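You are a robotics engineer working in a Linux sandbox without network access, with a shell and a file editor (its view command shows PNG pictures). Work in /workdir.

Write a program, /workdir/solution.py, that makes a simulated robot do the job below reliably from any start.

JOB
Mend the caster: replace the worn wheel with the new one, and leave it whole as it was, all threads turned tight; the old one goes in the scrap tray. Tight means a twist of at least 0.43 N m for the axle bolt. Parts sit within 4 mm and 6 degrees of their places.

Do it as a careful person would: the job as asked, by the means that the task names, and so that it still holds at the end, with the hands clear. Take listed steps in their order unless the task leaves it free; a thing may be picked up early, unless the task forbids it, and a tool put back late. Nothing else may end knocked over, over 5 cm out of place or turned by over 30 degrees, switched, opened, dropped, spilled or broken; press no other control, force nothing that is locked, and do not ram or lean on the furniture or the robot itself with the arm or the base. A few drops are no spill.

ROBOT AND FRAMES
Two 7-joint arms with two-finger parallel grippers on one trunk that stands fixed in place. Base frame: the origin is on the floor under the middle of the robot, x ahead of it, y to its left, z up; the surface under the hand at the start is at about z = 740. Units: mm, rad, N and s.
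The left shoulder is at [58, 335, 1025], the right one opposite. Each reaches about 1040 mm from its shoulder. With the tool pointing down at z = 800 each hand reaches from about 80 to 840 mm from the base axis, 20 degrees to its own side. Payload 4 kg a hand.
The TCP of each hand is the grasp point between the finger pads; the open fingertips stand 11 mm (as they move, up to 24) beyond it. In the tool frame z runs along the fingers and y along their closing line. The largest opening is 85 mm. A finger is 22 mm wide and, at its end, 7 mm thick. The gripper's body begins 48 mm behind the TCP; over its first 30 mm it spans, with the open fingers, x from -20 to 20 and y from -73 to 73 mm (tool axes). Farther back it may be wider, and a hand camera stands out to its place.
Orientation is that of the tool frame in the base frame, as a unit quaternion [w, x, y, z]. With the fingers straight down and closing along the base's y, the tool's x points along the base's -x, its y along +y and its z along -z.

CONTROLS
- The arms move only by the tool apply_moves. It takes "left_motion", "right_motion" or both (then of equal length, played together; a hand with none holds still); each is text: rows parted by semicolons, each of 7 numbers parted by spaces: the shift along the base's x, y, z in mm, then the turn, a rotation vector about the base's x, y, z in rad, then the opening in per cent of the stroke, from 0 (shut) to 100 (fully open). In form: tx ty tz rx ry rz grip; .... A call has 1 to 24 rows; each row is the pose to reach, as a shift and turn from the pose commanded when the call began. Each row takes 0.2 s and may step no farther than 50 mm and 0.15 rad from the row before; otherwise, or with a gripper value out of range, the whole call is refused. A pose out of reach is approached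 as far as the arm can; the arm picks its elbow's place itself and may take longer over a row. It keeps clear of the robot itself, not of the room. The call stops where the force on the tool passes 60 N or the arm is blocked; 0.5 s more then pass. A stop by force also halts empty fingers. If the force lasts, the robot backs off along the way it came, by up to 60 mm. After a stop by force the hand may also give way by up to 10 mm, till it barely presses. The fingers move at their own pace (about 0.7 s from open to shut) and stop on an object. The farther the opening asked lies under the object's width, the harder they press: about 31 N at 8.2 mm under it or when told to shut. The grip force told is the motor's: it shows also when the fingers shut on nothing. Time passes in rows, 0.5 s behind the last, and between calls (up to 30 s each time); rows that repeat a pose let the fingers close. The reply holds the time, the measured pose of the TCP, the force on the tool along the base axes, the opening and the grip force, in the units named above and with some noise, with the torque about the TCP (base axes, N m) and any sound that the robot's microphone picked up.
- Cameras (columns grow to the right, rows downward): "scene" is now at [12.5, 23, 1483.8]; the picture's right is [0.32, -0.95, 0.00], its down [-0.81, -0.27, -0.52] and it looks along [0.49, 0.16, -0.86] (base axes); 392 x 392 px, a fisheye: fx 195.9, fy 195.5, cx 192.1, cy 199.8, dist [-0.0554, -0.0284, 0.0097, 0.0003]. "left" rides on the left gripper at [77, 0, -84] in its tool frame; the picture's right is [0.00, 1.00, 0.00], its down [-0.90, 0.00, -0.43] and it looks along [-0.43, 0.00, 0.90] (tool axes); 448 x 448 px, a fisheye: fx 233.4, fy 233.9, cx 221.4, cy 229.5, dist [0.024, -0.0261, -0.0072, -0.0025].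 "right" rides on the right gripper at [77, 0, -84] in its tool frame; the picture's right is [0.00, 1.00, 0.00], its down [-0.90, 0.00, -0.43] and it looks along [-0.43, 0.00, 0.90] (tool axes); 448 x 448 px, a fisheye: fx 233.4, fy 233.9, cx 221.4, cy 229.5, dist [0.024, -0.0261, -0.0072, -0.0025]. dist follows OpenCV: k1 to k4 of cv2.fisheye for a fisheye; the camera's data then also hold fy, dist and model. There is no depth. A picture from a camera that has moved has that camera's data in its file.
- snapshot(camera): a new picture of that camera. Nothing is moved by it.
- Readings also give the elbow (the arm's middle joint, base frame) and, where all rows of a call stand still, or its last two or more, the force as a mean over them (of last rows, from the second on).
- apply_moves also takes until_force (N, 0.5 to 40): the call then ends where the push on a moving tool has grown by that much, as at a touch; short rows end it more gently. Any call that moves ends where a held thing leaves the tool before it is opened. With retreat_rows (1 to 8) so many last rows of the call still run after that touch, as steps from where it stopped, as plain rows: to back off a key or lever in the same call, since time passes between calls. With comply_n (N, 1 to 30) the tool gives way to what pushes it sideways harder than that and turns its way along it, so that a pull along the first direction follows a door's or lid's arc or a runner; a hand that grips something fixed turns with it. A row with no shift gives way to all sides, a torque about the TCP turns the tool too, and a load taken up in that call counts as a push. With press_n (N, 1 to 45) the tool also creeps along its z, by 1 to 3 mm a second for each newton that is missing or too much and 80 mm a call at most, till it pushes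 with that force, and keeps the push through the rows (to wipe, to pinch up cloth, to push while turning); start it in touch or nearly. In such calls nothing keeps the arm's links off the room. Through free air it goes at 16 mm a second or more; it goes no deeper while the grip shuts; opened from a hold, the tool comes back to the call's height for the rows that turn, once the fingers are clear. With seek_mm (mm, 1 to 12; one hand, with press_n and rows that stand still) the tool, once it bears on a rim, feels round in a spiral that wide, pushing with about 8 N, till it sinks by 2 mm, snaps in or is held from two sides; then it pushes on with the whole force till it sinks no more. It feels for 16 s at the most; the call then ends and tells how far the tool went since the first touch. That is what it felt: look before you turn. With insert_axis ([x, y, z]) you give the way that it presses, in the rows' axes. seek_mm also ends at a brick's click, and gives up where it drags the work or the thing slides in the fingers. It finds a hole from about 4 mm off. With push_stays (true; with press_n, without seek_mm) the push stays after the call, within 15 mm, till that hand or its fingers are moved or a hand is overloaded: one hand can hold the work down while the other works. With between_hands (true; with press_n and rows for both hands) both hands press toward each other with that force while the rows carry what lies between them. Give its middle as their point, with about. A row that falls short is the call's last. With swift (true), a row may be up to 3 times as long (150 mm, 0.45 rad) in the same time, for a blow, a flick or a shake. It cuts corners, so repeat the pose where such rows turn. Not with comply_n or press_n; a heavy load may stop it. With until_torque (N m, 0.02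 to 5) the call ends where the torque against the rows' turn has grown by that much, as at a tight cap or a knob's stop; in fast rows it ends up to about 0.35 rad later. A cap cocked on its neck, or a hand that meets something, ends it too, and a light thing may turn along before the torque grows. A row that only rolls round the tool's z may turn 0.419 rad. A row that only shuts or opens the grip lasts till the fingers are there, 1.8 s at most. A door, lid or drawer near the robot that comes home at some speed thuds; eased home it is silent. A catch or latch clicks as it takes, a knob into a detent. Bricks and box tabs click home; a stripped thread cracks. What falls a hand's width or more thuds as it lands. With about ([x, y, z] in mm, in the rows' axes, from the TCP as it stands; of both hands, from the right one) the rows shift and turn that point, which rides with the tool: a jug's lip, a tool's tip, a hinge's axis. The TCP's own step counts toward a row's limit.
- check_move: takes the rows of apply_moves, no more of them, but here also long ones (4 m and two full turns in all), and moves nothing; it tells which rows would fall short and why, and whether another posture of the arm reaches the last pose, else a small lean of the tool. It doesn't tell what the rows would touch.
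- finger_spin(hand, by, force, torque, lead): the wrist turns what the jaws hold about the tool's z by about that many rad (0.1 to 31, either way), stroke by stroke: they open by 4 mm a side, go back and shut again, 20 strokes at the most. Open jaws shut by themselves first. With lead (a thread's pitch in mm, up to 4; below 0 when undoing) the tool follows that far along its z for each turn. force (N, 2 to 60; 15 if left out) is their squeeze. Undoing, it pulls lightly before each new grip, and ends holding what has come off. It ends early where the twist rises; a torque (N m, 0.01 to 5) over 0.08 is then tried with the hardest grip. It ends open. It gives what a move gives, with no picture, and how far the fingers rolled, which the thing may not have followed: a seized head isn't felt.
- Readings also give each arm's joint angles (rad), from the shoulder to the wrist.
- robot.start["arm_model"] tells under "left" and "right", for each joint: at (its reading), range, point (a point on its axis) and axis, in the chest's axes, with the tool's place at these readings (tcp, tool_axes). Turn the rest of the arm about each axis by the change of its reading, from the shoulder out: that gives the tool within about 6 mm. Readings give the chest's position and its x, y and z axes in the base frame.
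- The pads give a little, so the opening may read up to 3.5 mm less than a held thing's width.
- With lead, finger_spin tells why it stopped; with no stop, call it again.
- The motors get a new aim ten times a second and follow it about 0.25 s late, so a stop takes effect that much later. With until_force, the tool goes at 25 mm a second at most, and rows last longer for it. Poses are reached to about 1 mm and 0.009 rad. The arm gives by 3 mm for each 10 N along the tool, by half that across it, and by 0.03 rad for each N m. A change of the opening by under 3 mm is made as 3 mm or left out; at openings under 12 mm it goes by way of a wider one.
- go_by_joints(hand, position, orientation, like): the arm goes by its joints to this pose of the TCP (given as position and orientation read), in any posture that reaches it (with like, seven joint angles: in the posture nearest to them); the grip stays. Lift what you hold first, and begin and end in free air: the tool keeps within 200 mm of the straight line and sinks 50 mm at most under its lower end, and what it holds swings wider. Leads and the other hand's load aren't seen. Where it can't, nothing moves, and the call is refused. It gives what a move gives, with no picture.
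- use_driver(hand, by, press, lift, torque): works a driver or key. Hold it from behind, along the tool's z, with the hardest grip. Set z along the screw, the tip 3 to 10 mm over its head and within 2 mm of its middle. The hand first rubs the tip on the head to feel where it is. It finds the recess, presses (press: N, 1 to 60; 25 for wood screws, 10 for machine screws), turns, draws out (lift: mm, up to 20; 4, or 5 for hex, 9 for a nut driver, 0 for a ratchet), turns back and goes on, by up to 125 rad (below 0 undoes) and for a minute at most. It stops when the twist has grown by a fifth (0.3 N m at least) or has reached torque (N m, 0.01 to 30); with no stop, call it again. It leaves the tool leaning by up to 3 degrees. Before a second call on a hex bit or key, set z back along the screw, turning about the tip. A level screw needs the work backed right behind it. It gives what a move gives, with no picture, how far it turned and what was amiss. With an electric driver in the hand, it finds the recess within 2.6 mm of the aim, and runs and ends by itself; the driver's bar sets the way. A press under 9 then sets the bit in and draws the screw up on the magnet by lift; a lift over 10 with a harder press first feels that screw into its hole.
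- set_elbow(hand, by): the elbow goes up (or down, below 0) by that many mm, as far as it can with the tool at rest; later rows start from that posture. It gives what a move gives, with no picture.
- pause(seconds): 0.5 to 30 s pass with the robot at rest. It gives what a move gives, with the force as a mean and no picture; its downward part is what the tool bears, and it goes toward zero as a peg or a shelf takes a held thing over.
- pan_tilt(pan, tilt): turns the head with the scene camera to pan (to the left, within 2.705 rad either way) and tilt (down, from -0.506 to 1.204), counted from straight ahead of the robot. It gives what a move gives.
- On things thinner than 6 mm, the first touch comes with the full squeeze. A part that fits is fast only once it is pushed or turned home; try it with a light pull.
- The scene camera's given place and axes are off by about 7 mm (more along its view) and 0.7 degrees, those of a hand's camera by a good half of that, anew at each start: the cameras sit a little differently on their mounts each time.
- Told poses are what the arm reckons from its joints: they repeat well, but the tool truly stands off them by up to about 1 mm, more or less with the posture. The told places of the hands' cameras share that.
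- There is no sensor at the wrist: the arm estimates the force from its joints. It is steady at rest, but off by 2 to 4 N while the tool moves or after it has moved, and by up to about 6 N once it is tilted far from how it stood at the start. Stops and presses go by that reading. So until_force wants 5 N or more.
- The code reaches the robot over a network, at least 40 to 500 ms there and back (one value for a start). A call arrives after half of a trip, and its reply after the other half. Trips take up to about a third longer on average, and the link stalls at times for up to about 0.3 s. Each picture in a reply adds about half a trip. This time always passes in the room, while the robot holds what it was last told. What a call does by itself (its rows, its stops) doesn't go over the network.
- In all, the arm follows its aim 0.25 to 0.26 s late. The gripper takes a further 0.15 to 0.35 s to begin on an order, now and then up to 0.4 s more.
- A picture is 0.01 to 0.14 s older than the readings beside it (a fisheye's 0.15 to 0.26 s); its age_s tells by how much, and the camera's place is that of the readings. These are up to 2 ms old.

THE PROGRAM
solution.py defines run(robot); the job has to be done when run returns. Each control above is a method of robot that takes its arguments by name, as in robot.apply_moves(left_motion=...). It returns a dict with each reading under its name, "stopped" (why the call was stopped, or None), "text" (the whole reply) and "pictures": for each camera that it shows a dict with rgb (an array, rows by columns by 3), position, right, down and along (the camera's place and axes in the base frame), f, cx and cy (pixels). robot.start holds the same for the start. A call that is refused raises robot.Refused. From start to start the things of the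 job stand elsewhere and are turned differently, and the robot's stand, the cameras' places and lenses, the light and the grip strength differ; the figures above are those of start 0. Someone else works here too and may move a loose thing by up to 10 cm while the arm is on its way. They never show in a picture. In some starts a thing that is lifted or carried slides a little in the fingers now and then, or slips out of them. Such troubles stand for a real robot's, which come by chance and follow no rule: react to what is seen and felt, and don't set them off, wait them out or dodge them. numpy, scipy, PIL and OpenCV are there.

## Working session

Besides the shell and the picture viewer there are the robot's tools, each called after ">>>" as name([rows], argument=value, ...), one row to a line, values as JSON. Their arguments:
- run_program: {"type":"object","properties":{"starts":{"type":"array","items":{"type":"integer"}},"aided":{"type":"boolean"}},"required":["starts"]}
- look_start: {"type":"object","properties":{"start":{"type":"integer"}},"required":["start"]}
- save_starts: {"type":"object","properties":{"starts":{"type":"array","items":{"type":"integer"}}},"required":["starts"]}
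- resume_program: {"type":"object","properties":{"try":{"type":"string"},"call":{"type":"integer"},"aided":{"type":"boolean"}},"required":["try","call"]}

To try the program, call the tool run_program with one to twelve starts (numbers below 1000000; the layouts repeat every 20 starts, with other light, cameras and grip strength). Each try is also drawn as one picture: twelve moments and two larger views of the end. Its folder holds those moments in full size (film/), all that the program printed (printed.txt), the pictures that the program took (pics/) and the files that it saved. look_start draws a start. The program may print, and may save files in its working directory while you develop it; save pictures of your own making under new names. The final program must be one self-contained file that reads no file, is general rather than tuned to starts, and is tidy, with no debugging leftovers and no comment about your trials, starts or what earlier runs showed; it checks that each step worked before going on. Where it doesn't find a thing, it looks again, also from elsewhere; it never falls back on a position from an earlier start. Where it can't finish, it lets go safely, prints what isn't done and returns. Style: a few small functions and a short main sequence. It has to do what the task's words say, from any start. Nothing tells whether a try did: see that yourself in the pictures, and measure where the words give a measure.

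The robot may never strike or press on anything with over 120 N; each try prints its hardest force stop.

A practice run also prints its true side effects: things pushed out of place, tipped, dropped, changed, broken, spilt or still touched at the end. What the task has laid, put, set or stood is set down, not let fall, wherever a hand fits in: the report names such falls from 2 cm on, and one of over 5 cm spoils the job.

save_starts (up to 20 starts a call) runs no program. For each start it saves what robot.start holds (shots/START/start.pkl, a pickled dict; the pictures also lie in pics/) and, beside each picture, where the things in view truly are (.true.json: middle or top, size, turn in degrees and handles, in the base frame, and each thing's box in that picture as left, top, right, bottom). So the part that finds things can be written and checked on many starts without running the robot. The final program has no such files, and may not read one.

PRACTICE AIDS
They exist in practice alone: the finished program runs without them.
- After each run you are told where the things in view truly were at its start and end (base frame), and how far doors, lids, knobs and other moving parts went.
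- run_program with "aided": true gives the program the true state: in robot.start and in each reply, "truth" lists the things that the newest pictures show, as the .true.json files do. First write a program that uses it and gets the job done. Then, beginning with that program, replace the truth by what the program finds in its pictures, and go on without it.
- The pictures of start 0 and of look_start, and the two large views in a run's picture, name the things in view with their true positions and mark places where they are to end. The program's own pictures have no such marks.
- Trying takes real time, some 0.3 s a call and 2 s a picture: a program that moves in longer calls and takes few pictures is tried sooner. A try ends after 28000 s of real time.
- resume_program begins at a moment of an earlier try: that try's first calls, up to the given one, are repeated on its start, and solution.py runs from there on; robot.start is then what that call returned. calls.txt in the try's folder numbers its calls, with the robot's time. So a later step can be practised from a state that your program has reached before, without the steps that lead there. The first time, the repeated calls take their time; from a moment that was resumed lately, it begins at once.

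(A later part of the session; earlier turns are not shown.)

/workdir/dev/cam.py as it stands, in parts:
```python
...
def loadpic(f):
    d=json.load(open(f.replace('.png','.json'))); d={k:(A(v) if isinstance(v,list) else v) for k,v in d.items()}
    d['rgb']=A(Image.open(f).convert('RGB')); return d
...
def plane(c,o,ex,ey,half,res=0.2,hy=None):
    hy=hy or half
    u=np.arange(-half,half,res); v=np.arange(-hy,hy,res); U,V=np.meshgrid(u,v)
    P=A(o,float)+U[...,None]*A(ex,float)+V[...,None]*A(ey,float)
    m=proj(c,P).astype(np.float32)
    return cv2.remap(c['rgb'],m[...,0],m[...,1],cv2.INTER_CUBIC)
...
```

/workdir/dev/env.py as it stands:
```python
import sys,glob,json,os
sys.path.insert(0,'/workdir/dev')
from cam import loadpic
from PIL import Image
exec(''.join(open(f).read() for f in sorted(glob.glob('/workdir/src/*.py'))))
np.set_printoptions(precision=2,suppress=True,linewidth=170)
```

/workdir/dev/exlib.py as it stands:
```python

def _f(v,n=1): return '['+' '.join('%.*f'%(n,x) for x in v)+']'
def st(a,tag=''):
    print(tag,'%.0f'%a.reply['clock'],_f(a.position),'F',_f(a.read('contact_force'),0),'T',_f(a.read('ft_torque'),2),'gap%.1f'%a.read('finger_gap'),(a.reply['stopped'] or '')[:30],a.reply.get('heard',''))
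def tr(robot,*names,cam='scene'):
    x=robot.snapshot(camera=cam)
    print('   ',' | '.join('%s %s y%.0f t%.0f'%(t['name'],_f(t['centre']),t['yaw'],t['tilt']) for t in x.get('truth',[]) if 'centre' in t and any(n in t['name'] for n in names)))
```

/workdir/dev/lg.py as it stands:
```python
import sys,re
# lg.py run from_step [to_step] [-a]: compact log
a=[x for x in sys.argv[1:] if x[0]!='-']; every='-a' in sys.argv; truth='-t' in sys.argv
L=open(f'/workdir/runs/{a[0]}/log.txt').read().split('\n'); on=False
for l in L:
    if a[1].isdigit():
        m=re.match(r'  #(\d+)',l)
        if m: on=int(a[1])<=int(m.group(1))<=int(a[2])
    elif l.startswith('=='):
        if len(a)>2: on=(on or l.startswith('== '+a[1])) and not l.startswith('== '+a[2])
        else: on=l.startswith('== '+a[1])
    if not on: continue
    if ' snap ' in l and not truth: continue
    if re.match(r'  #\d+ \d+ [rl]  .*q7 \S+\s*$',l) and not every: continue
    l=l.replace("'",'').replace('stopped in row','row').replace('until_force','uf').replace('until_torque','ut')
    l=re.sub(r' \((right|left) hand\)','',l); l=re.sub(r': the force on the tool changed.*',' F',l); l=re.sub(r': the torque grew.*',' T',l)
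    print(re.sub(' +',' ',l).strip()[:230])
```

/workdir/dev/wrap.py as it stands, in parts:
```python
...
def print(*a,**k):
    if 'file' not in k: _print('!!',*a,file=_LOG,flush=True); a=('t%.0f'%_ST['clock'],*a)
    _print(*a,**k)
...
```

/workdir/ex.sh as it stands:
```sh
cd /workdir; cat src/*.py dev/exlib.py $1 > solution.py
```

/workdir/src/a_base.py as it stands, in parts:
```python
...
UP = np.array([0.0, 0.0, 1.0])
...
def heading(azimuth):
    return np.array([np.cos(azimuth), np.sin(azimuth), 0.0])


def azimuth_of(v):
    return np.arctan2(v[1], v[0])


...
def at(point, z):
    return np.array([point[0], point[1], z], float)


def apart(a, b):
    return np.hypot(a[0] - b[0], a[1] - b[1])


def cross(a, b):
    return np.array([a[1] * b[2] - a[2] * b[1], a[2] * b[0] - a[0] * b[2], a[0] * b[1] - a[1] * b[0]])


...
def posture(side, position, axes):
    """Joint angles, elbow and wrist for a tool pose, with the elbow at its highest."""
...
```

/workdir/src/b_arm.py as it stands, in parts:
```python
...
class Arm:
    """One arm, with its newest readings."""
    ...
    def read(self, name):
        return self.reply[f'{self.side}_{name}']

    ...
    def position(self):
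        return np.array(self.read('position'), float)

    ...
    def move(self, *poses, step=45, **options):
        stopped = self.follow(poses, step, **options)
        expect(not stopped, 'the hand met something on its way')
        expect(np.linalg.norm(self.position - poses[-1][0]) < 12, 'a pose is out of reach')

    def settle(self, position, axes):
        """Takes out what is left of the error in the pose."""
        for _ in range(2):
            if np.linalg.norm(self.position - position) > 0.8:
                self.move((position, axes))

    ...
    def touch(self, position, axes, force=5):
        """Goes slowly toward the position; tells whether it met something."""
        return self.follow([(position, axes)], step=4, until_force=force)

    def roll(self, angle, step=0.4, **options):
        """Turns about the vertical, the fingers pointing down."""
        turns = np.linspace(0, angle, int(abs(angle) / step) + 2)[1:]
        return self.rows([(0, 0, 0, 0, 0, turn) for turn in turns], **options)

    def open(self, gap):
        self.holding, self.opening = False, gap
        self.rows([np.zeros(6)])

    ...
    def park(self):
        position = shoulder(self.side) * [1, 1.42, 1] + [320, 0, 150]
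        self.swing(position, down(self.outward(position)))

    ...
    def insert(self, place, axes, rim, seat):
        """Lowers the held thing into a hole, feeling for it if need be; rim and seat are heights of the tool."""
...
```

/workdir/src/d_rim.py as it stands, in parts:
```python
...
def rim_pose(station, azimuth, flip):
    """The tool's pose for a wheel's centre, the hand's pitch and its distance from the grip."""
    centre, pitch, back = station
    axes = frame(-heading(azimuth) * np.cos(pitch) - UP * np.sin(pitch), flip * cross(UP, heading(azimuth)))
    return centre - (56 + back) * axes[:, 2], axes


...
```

```bash
cd /workdir && for r in runs/03[45]*; do awk '/^== move_guard/{on=1;printf "g:"} /^== (scrap|fit_new)/{on=0} on&&/seek_mm/{printf "seek "} on&&/^!!/{printf "MISS "}' $r/log.txt; done; echo; python /tmp/p.py | cut -c1-150; grep -n -i -m3 'refus' runs/035_start4/calls.txt; sed -n '180,186p' runs/035_start4/calls.txt
```

```text
g:seek g:seek g:seek g:seek g:g:g:g:seek g:g:g:g:g:seek 
 0 spot [384. -88.] tray 771| l    1.3 220>250 -1 r    1.0 170>205 -1 |  l    1.6 175>220 -1  r    3.1 115>170 +1 0.5s
 1 spot [ 356. -160.] tray 729| l    2.0 210>250 +1 r    1.6 155>200 -1 |  l    4.2 180>210 +1  r    5.4 145>150 +1 0.5s
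 2 spot [ 432. -384.] tray 718| l    1.0 195>235 -1 r    1.3 145>185 -1 |  l    1.2 170>195 +1  r    1.9 135>145 +1 0.5s
 3 spot [ 692. -244.] tray 788| l    0.8 205>239 -1 r    0.7 170>185 -1 |  l    1.0 175>210 -1  r    1.0 140>170 +1 0.5s
 4 spot [ 428. -160.] tray 703| l   11.2  70> 85 +1 r    1.7 160>195 -1 |  l    2.3 190>210 -1  r    3.6 130>160 -1 0.5s
 5 spot [ 676. -260.] tray 714| l    0.7 185>225 -1 r    0.8 150>170 -1 |  l    0.9 155>185 +1  r    1.0 125>145 +1 0.5s
 6 spot [ 668. -296.] tray 750| l    1.2 205>235 -1 r    0.9 160>185 -1 |  l    1.5 165>210 +1  r    1.2 135>160 +1 0.5s
 7 spot [ 528. -160.] tray 788| l    0.8 205>245 -1 r    0.7 170>185 -1 |  l    1.0 190>210 +1  r    1.7 135>170 +1 0.5s
 8 spot [ 524. -172.] tray 788| l    1.0 205>235 -1 r    1.0 155>195 -1 |  l    1.5 190>205 +1  r    1.5 239>270 -1 0.5s
 9 spot [ 436. -212.] tray 688| l    1.0 205>245 -1 r    1.1 155>190 -1 |  l    1.4 170>205 +1  r    1.4 145>155 +1 0.5s
10 spot [472. -84.] tray 798| l    1.0 220>250 -1 r    0.8 175>200 -1 |  l    1.6 195>220 -1  r    1.2 145>175 +1 0.5s
11 spot [444. -44.] tray 828| l    0.9 205>245 -1 r    0.7 175>200 -1 |  l    1.1 180>210 -1  r    1.1 150>175 -1 0.5s
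12 spot [ 564. -268.] tray 648| l    1.5 200>239 -1 r    1.1 150>180 -1 |  l    2.0 160>200 -1  r    1.7 119>150 +1 0.5s
13 spot [ 664. -352.] tray 643| l    1.0 180>225 +1 r    0.9 140>165 -1 |  l    1.2 150>185 +1  r    1.2 119>140 +1 0.5s
14 spot [ 432. -244.] tray 688| l    1.0 190>239 -1 r    1.2 145>180 -1 |  l    2.2 140>190 +1  r    1.5 125>140 +1 0.5s
15 spot [ 524. -268.] tray 648| l    7.5  70> 80 -1 r    1.1 150>180 -1 |  l    3.2 180>195 -1  r    1.8 125>150 +1 0.5s
16 spot [ 396. -208.] tray 660| l    1.1 200>245 -1 r    1.3 150>190 +1 |  l    1.9 165>200 +1  r    1.8 125>150 +1 0.5s
17 spot [ 580. -184.] tray 688| l    2.2 210>239 -1 r    1.5 165>190 -1 |  l    3.0 165>215 -1  r    2.0 119>165 +1 0.5s
18 spot [ 616. -256.] tray 750| l    0.7 185>220 +1 r    0.7 155>170 -1 |  l    0.9 160>185 +1  r    1.0 150>150 +1 0.5s
19 spot [ 392. -340.] tray 703| l    2.2 210>250 +1 r    2.2 155>200 -1 |  l    2.6 175>210 +1  r    4.7 130>155 -1 0.5s
180 356.5 s snapshot
181 360.4 s go_by_joints
182 362.0 s apply_moves
183 366.2 s apply_moves
184 367.2 s apply_moves
185 368.1 s apply_moves
186 369.0 s apply_moves
```

```bash
cd /workdir && python -c "
from PIL import Image
a=Image.open('runs/035_start4/film/'+sorted(__import__('os').listdir('runs/035_start4/film'))[-1]); print(a.size); a.thumbnail((700,700)); a.save('/tmp/m.png')"; cat > dev/x1.py <<'E'
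def probe(robot,a,p,axes):
    rv=Rotation.from_matrix(axes@a.axes.T).as_rotvec()
    return robot.check_move(**{a.side+'_motion':' '.join('%.3f'%v for v in (*(p-a.position),*rv,50))})
def run(robot):
    l=Arm(robot,'left'); r=Arm(robot,'right'); l.park(); r.park()
    w=np.array([299,-121,809.])
    x=probe(robot,l,*rim_pose((w+UP*160,0.1,40),np.radians(190),-1)); print({k:v for k,v in x.items() if k!='pictures'})
    x=probe(robot,l,*rim_pose((w+UP*160,0.1,40),np.radians(130),-1)); print(x['text'])
    x=probe(robot,r,*rim_pose((w+UP*160,0.1,40),np.radians(230),-1)); print(x['text'])
    for a,az in ((l,190),(r,130)):
        p,axes=rim_pose((w+UP*160,0.1,40),np.radians(az),-1)
        try: robot.go_by_joints(hand=a.side,position=p.tolist(),orientation=np.roll(Rotation.from_matrix(axes).as_quat(),1).tolist(),like=posture(a.side,p,axes)[0].tolist()); print('ok')
        except robot.Refused as e: print(e)
E
sh ex.sh dev/x1.py
```

```text
(640, 400)
```

>>> run_program(starts=[4])

```text
start 4: the program ran to its end; ended at 23 s after 7 calls; force stops 0; side effects: none; picture: runs/045_start4/film.png
truly, at the start (base frame, mm): caster holder middle [470.0, 69.0, 799.0], turned -64.0 degrees; new wheel middle [300.0, -121.0, 809.0], turned -105.0 degrees; thread guard middle [421.0, 45.0, 834.0], turned -64.0 degrees; bolt cover middle [421.0, 45.0, 863.0], turned -64.0 degrees; worn wheel middle [421.0, 45.0, 826.0], turned -64.0 degrees; scrap tray top [410.0, 280.0, 744.0], turned -90.0 degrees; wheel stand middle [300.0, -121.0, 770.0], turned -105.0 degrees; hex key middle [437.0, -368.0, 804.0], turned -110.0 degrees; scrap tray middle [410.0, 280.0, 760.0], turned -90.0 degrees; leaflet middle [730.0, 14.0, 873.0], turned -85.0 degrees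; tool block middle [459.0, -366.0, 765.0], turned -110.0 degrees
truly, at the end (base frame, mm): caster holder middle [470.0, 69.0, 799.0], turned -64.0 degrees; new wheel middle [300.0, -121.0, 809.0], turned -105.0 degrees; thread guard middle [421.0, 45.0, 834.0], turned -64.0 degrees; bolt cover middle [421.0, 45.0, 863.0], turned -64.0 degrees; worn wheel middle [421.0, 45.0, 826.0], turned -64.0 degrees; scrap tray top [410.0, 280.0, 744.0], turned -90.0 degrees; wheel stand middle [300.0, -121.0, 770.0], turned -105.0 degrees; hex key middle [437.0, -368.0, 804.0], turned -110.0 degrees; scrap tray middle [410.0, 280.0, 760.0], turned -90.0 degrees; tool block middle [459.0, -366.0, 765.0], turned -110.0 degrees
{'stopped': None, 'text': "left hand would fall short: row 1 (row 1: the arm would meet the robot's body; short by 204.0 mm and 0.576 rad; another posture of the arm reaches the last pose)", 'left hand would fall short': "row 1 (row 1: the arm would meet the robot's body; short by 204.0 mm and 0.576 rad; another posture of the arm reaches the last pose)"}
left hand would fall short: row 1 (row 1: joint 4 at its end (1 is at the shoulder); short by 223.0 mm and 0.576 rad; no clear posture reaches the last pose from here; it does with the tool turned by [0.314, 0.209, 0.367] rad about the base axes)
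right hand would fall short: row 1 (row 1: joint 4 at its end (1 is at the shoulder); short by 188.0 mm and 1.501 rad; no clear posture reaches the last pose from here)
it found no way there; nothing moved
ok
```

View /tmp/m.png

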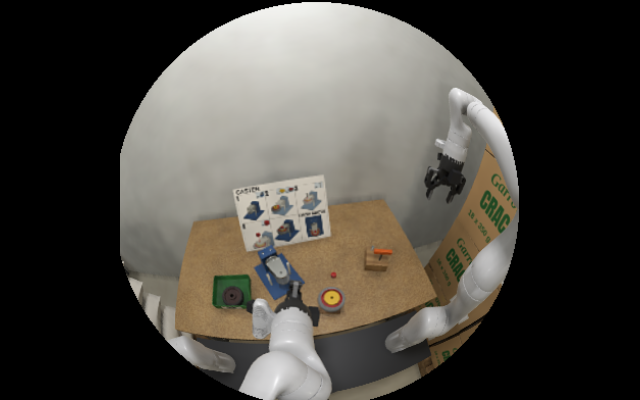

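```bash
cd /workdir && for s in 1 8; do python dev/lg.py 035_start$s centre_new -t | grep -v 'see caster' | sed 's/snap er holder \(\[[^;]*\);.*\(new wheel[^;]*\);.*\(ead guard[^;]*\).*/H\1 \2 \3/' | cut -c1-110 | grep -v '^#[0-9]* H' | head -14;  python dev/lg.py 035_start$s centre_new | grep 'see caster' | head -2; done; python dev/lg.py 035_start3 fit_new_wheel | cut -c1-120 | head -24
```

```text
== centre_new_wheel 510
see new wheel [359.1 14.1 840.0] y0 g-0.2 m0.72 s0.74
#282 527 r [359.0 13.8 861.0] F[2 -2 1] tz-0.08 gap74.9 q7 -1.10 {uf: 8}
#284 530 r [358.8 13.7 862.6] F[2 -2 6] tz-0.11 gap54.7 q7 -1.11 {uf: 10}
#285 531 r [360.0 13.4 862.5] F[-3 -2 10] tz-0.15 gap54.7 q7 -1.10 {uf: 8}
see new wheel [359.0 13.7 840.0] y0 g-0.2 m0.72 s0.74
#297 547 r [359.1 12.7 861.7] F[-0 -1 2] tz-0.06 gap74.4 q7 -1.11 {uf: 8}
#299 550 r [359.0 12.7 862.1] F[3 -2 6] tz-0.04 gap54.5 q7 -1.11 {uf: 10}
#300 551 r [359.0 12.9 862.0] F[-3 -3 7] tz-0.01 gap54.5 q7 -1.10 {uf: 8}
see new wheel [358.8 13.2 840.0] y-0 g-0.3 m0.73 s0.74
#311 567 r [359.2 12.7 861.5] F[-0 -2 2] tz0.07 gap74.4 q7 -1.10 {uf: 8}
#313 570 r [359.2 13.0 861.6] F[-2 0 3] tz-0.08 gap54.5 q7 -1.11 {uf: 10}
#314 571 r [360.9 13.1 861.7] F[-1 -0 2] tz-0.09 gap54.5 q7 -1.09 {uf: 8}
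see new wheel [359.9 12.8 840.0] y0 g-0.3 m0.72 s0.74
see caster [362.2 13.2 854.0] y178 g0.8 m0.85 s0.93
see caster [362.0 12.8 854.0] y178 g0.8 m0.86 s0.89
== centre_new_wheel 490
see new wheel [445.9 1.9 840.0] y0 g-0.2 m0.75 s0.75
#246 507 r [445.5 2.9 861.8] F[1 1 2] tz-0.09 gap73.9 q7 -0.84 {uf: 8}
#248 509 r [445.9 3.0 861.8] F[0 -1 2] tz-0.23 gap56.1 q7 -0.84 {uf: 10}
#249 510 r [455.4 4.1 861.6] F[-3 0 1] tz-0.21 gap56.1 q7 -0.83 {uf: 8}
see new wheel [454.6 4.4 840.0] y0 g-0.2 m0.73 s0.75
#260 524 r [453.8 3.3 861.5] F[0 0 1] tz-0.15 gap72.8 q7 -0.84 {uf: 8}
#262 526 r [454.2 3.0 862.2] F[-2 1 3] tz-0.19 gap56.1 q7 -0.83 {uf: 10}
#263 527 r [456.9 2.9 862.0] F[-4 -0 4] tz0.06 gap56.1 q7 -0.82 {uf: 8}
see new wheel [457.2 4.0 840.0] y0 g-0.2 m0.73 s0.74
#276 543 r [457.2 3.7 861.1] F[-1 1 1] tz-0.17 gap72.8 q7 -0.83 {uf: 8}
#278 546 r [457.4 3.1 862.1] F[-1 1 3] tz-0.09 gap56.1 q7 -0.81 {uf: 10}
#279 546 r [456.7 3.4 862.0] F[2 2 4] tz-0.09 gap56.1 q7 -0.83 {uf: 8}
see new wheel [457.3 4.1 840.0] y0 g-0.2 m0.73 s0.74
see caster [456.3 3.4 854.0] y183 g0.5 m0.86 s0.99
see caster [456.3 3.3 854.0] y183 g0.5 m0.83 s0.97
== fit_new_wheel 356
see caster [558.2 30.1 854.0] y153 g0.4 m0.91 s1.00
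see thread guard [529.6 -198.1 831.0] y0 g-0.5 m0.98 s1.00
#186 368 r go_by_joints [379.7 -468.7 1175.4] F[-0 1 -0] tz0.01 gap71.3 q7 0.00
#188 377 l go_by_joints [434.3 -190.6 978.5] F[1 -1 -2] tz-0.03 gap46.5 q7 2.11
#191 382 l [473.3 -193.1 814.8] F[0 -1 -2] tz0.02 gap46.5 q7 1.88 {uf: 8}
#196 392 l [449.7 33.2 831.5] F[3 -2 -4] tz0.27 gap26.0 q7 1.80 {uf: 8}
#198 396 l [470.2 22.2 827.6] F[1 -0 -4] tz-0.04 gap26.0 q7 1.84 {uf: 6} row 8 F
#201 399 l [471.1 22.8 826.7] F[-1 0 -2] tz0.25 gap26.0 q7 1.84 {uf: 6} row 8 F
#204 404 l [467.3 25.2 830.2] F[2 -1 -3] tz0.34 gap26.0 q7 1.84 {uf: 6} row 7 F
#206 406 l [454.7 30.7 825.6] F[3 -1 -2] tz0.14 gap26.0 q7 1.78 {uf: 6} row 3 F
#209 411 l [467.0 25.0 829.6] F[0 -0 -4] tz0.31 gap26.0 q7 1.83 {uf: 6} row 7 F
!! fit_new_wheel: the new wheel does not go into the fork
#212 416 l [449.7 32.5 831.1] F[1 -1 -4] tz0.22 gap26.0 q7 1.79 {uf: 8}
#214 419 l [471.0 22.7 827.4] F[0 -0 -3] tz0.31 gap26.0 q7 1.84 {uf: 6} row 8 F
#216 422 l [470.4 22.2 827.2] F[1 -1 -3] tz0.06 gap26.0 q7 1.84 {uf: 6} row 8 F
#218 427 l [511.4 0.5 828.6] F[-3 -2 -5] tz0.37 gap26.0 q7 1.95 {uf: 6}
#223 440 l go_by_joints [379.7 469.6 1174.8] F[1 0 1] tz-0.10 gap45.6 q7 0.02
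```

```bash
cd /workdir && for r in runs/03[45]*; do echo -n "${r:5}: "; awk '/^== fit_new_wheel/{on=1} /^== centre/{on=0} on&&/until_force.: 6/{printf "%s%s ", $6, (/stopped/?"F":"")}' $r/log.txt; echo; done; cat > dev/x1.py <<'E'
def run(robot):
    l=Arm(robot,'left'); l.opening=0; st(l); robot.pan_tilt(pan=0.05,tilt=0.9); tr(robot,'new wheel','guard','holder')
    axle=np.array([558.2,30.1,825.6]); front=heading(np.radians(153)); az=azimuth_of(-l.axes[:,2]); flip=np.sign(l.axes[:,0]@cross(UP,heading(az)))
    print('pitch',np.arcsin(-l.axes[2,2]))
    for pitch,rise in ((0.1,0),(0.07,0),(0.13,0),(0.1,1.5),(0.1,-1.5),(0.07,-1.5),(0.07,1.5),(0.04,0)):
        home,axes=rim_pose((axle+UP*rise,pitch,0),az,flip)
        l.move((home+66*front,axes),step=10); l.settle(home+66*front,axes)
        tr(robot,'new wheel','guard')
        l.touch(home+25*front,axes,6); print(pitch,rise,'%.0f'%apart(l.position,home),end=' '); st(l)
E
sh ex.sh dev/x1.py
```

```text
034_start0: 827.3]F 825.9]F 828.9]F 
034_start1: 
034_start11: 828.1]F 
034_start18: 
034_start20: 827.1]F 
034_start4: 
035_start1: 828.3]F 827.2]F 829.3]F 
035_start15: 827.7]F 
035_start18: 827.8] 
035_start3: 827.6]F 826.7]F 830.2]F 825.6]F 829.6]F 827.4]F 827.2]F 828.6] 
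035_start4: 
035_start5: 
035_start6: 827.4] 
035_start7: 828.3]F 
035_start8: 827.9]F 827.1]F 828.5]F 826.0]F 829.5]F 
035_start9: 827.7]F 
```

>>> resume_program(try="035_start3", call=196, aided=true)

```text
start 3: the program ran to its end; ended at 429 s after 36 calls; force stops 0; side effects: caster wheel is still touched; picture: runs/046_start3/film.png
truly, at the start (base frame, mm): caster holder middle [606.0, 6.0, 799.0], turned -117.0 degrees; new wheel middle [528.0, -197.0, 809.0], turned -68.0 degrees; thread guard middle [557.0, 31.0, 834.0], turned -117.0 degrees; bolt cover middle [557.0, 31.0, 863.0], turned -117.0 degrees; worn wheel middle [557.0, 31.0, 826.0], turned -117.0 degrees; scrap tray top [560.0, 280.0, 744.0], turned -90.0 degrees; wheel stand middle [528.0, -197.0, 770.0], turned -68.0 degrees; scrap tray middle [560.0, 280.0, 760.0], turned -90.0 degrees; hex key middle [644.0, -408.0, 804.0], turned -86.0 degrees; tool block middle [663.0, -397.0, 765.0], turned -86.0 degrees; leaflet middle [872.0, -40.0, 873.0], turned -86.0 degrees
truly, at the end (base frame, mm): caster holder middle [606.0, 6.0, 799.0], turned -117.0 degrees; new wheel middle [536.0, 44.0, 827.0], turned -33.0 degrees; thread guard middle [535.0, 45.0, 835.0], turned -101.0 degrees; axle bolt middle [692.0, -370.0, 783.0], turned 146.0 degrees; bolt cover middle [696.0, -215.0, 749.0], turned -143.0 degrees; worn wheel middle [544.0, 254.0, 758.0], turned -83.0 degrees; scrap tray top [560.0, 280.0, 744.0], turned -90.0 degrees; wheel stand middle [528.0, -197.0, 770.0], turned -68.0 degrees; scrap tray middle [560.0, 280.0, 760.0], turned -90.0 degrees; leaflet middle [872.0, -40.0, 873.0], turned -86.0 degrees; hex key middle [645.0, -409.0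, 804.0], turned -85.0 degrees
 392 [449.5 32.9 831.7] F [3 -2 -4] T [-0.14 0.01 0.27] gap26.0  
    caster holder [606.0 6.0 799.0] y-117 t0 | new wheel [497.0 63.0 830.0] y-33 t1 | thread guard [499.0 64.0 838.0] y-91 t1
pitch 0.03703394492587879
    new wheel [499.0 62.0 828.0] y-33 t4 | thread guard [501.0 63.0 836.0] y-91 t4
0.1 0 53  399 [463.2 27.3 832.4] F [0 -1 -2] T [-0.13 -0.06 0.18] gap26.0 stopped in row 6 (left hand):  
    new wheel [500.0 63.0 827.0] y-33 t3 | thread guard [501.0 63.0 835.0] y-91 t3
0.07 0 26  404 [486.6 13.7 829.5] F [-1 -1 2] T [0.10 -0.42 0.51] gap26.0  
    new wheel [499.0 62.0 828.0] y-33 t5 | thread guard [501.0 62.0 836.0] y-90 t5
0.13 0 66  409 [451.3 31.2 833.6] F [1 -2 -1] T [0.05 -0.08 0.19] gap26.4 stopped in row 2 (left hand):  
    new wheel [499.0 62.0 828.0] y-33 t3 | thread guard [501.0 63.0 836.0] y-90 t3
0.1 1.5 40  412 [474.7 20.1 831.7] F [1 -1 -6] T [0.10 -0.05 0.24] gap26.4 stopped in row 9 (left hand):  
    new wheel [499.0 62.0 827.0] y-33 t3 | thread guard [499.0 63.0 835.0] y-94 t3
0.1 -1.5 61  417 [456.5 30.7 830.8] F [0 -2 1] T [-0.12 -0.38 0.22] gap26.4 stopped in row 4 (left hand):  
    new wheel [499.0 62.0 826.0] y-33 t2 | thread guard [499.0 63.0 834.0] y-94 t2
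0.07 -1.5 66  421 [450.9 31.2 828.1] F [1 -2 -2] T [-0.01 -0.37 0.06] gap26.4 stopped in row 2 (left hand):  
    new wheel [499.0 62.0 828.0] y-33 t2 | thread guard [499.0 63.0 836.0] y-94 t2
0.07 1.5 49  424 [466.3 24.3 830.5] F [-1 -1 -4] T [-0.05 -0.11 0.23] gap26.4 stopped in row 7 (left hand):  
    new wheel [499.0 62.0 827.0] y-33 t0 | thread guard [498.0 62.0 835.0] y-101 t0
0.04 0 25  429 [487.8 13.9 827.7] F [2 -1 -5] T [-0.09 -0.19 0.04] gap26.4
```

```bash
cd /workdir && cat > dev/x1.py <<'E'
def run(robot):
    l=Arm(robot,'left'); l.opening=0
    axle=np.array([558.2,30.1,825.6]); front=heading(np.radians(153)); az=azimuth_of(-l.axes[:,2]); flip=np.sign(l.axes[:,0]@cross(UP,heading(az)))
    home,axes=rim_pose((axle,0.04,0),az,flip); out=[]
    for rise in (-1.5,-3,0,-4.5,1.5,-1.5,-3,0,-2.2,-0.7):
        l.touch(home+57*front+UP*4,axes,8)
        l.move((home+57*front+UP*rise,axes),step=10)
        f=l.read('contact_force')[2]
        l.touch(home+20*front+UP*rise,axes,8); out.append('%.1f:%.0f(F%.0f>%.0f)'%(rise,apart(l.position,home),f,l.read('contact_force')[2]))
        l.move((at(home+60*front,l.position[2]),axes),step=10)
    print(*out); robot.pan_tilt(pan=0.05,tilt=0.9); tr(robot,'new wheel','guard','holder')
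E
sh ex.sh dev/x1.py
```

```text
(no output)
```

>>> resume_program(try="035_start3", call=196, aided=true)

```text
start 3: the program ran to its end; ended at 446 s after 42 calls; force stops 0; side effects: caster wheel is still touched; picture: runs/047_start3/film.png
truly, at the start (base frame, mm): caster holder middle [606.0, 6.0, 799.0], turned -117.0 degrees; new wheel middle [528.0, -197.0, 809.0], turned -68.0 degrees; thread guard middle [557.0, 31.0, 834.0], turned -117.0 degrees; bolt cover middle [557.0, 31.0, 863.0], turned -117.0 degrees; worn wheel middle [557.0, 31.0, 826.0], turned -117.0 degrees; scrap tray top [560.0, 280.0, 744.0], turned -90.0 degrees; wheel stand middle [528.0, -197.0, 770.0], turned -68.0 degrees; scrap tray middle [560.0, 280.0, 760.0], turned -90.0 degrees; hex key middle [644.0, -408.0, 804.0], turned -86.0 degrees; tool block middle [663.0, -397.0, 765.0], turned -86.0 degrees; leaflet middle [872.0, -40.0, 873.0], turned -86.0 degrees
truly, at the end (base frame, mm): caster holder middle [606.0, 6.0, 799.0], turned -117.0 degrees; new wheel middle [505.0, 58.0, 827.0], turned -33.0 degrees; thread guard middle [504.0, 59.0, 835.0], turned -93.0 degrees; axle bolt middle [692.0, -370.0, 783.0], turned 146.0 degrees; bolt cover middle [696.0, -215.0, 749.0], turned -143.0 degrees; worn wheel middle [544.0, 254.0, 758.0], turned -83.0 degrees; scrap tray top [560.0, 280.0, 744.0], turned -90.0 degrees; wheel stand middle [528.0, -197.0, 770.0], turned -68.0 degrees; scrap tray middle [560.0, 280.0, 760.0], turned -90.0 degrees; leaflet middle [872.0, -40.0, 873.0], turned -86.0 degrees; hex key middle [645.0, -409.0, 804.0], turned -85.0 degrees
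-1.5:44(F-2>-3) -3.0:44(F-1>0) 0.0:19(F-4>-4) -4.5:45(F0>-3) 1.5:48(F-4>-4) -1.5:44(F-2>-2) -3.0:44(F-3>-1) 0.0:20(F-5>-3) -2.2:44(F-1>-1) -0.7:44(F-3>-3)
    caster holder [606.0 6.0 799.0] y-117 t0 | new wheel [505.0 58.0 827.0] y-33 t1 | thread guard [504.0 59.0 835.0] y-93 t1
```

```bash
cd /workdir && cat dev/pic.py | head -30; grep -n 'hex key \[294' runs/035_start1/log.txt | head -3 | cut -c1-60; ls runs/035_start1/pics | tail -8; grep -n 'axle bolt' runs/035_start8/log.txt | tail -1 | grep -o 'axle bolt[^;]*'; ls runs/035_start8/pics | tail -4
```

```text
import sys,re,glob
sys.path.insert(0,'/workdir/dev')
from cam import *
# pic.py half res  run:step:k[:z] ... -> /tmp/m.png ; k-th snapshot of the step, rectified below the camera (half=0: raw)
half,res=float(sys.argv[1]),float(sys.argv[2]); ims=[]
for a in sys.argv[3:]:
    run,step,k,*z=a.split(':'); t=open(f'/workdir/runs/{run}/log.txt').read()
    n=int(k) if step=='#' else int(re.findall(r'#(\d+) snap',t[t.index('== '+step):])[int(k)])
    c=loadpic(sorted(glob.glob(f'/workdir/runs/{run}/pics/*_right.png'))[1+re.findall(r'#(\d+) snap',t).index(str(n))])
    ims.append(plane(c,[*c['position'][:2],float(z[0]) if z else 854],[0,-1,0],[-1,0,0],half,res) if half else c['rgb'])
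w=min(len(ims),4)
while len(ims)%w: ims.append(0*ims[0])
Image.fromarray(np.vstack([np.hstack(ims[i:i+w]) for i in range(0,len(ims),w)])).save('/tmp/m.png')
484:  #464 snap er holder [416 11 799] y-92 t0; new wheel [3
492:  #471 snap er holder [416 11 799] y-92 t0; new wheel [3
500:  #479 snap er holder [416 11 799] y-92 t0; new wheel [3
516_right.json
516_right.png
524_right.json
524_right.png
532_right.json
532_right.png
543_right.json
543_right.png
axle bolt [771.4 -306.5 818.0] y-0 g-1.3 m0.59 s0.81
455_right.json
455_right.png
468_right.json
468_right.png
```

```bash
cd /workdir && rm -f /tmp/m.png; python - <<'E'
import sys; sys.path.insert(0,'dev')
from cam import *
import glob,re
ims=[]
t=open('runs/035_start1/log.txt').read(); sn=re.findall(r'#(\d+) snap',t); P=sorted(glob.glob('runs/035_start1/pics/*_right.png'))
c=loadpic(P[1+sn.index('464')]); ims.append(plane(c,[310,-419,750],[0,-1,0],[-1,0,0],110,0.55))
t=open('runs/035_start8/log.txt').read(); sn=re.findall(r'#(\d+) snap',t); P=sorted(glob.glob('runs/035_start8/pics/*_right.png'))
c=loadpic(P[-1]); ims.append(plane(c,[750,-320,790],[0,-1,0],[-1,0,0],110,0.55))
Image.fromarray(np.hstack(ims)).save('/tmp/m.png')
E
```

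```text
(no output)
```

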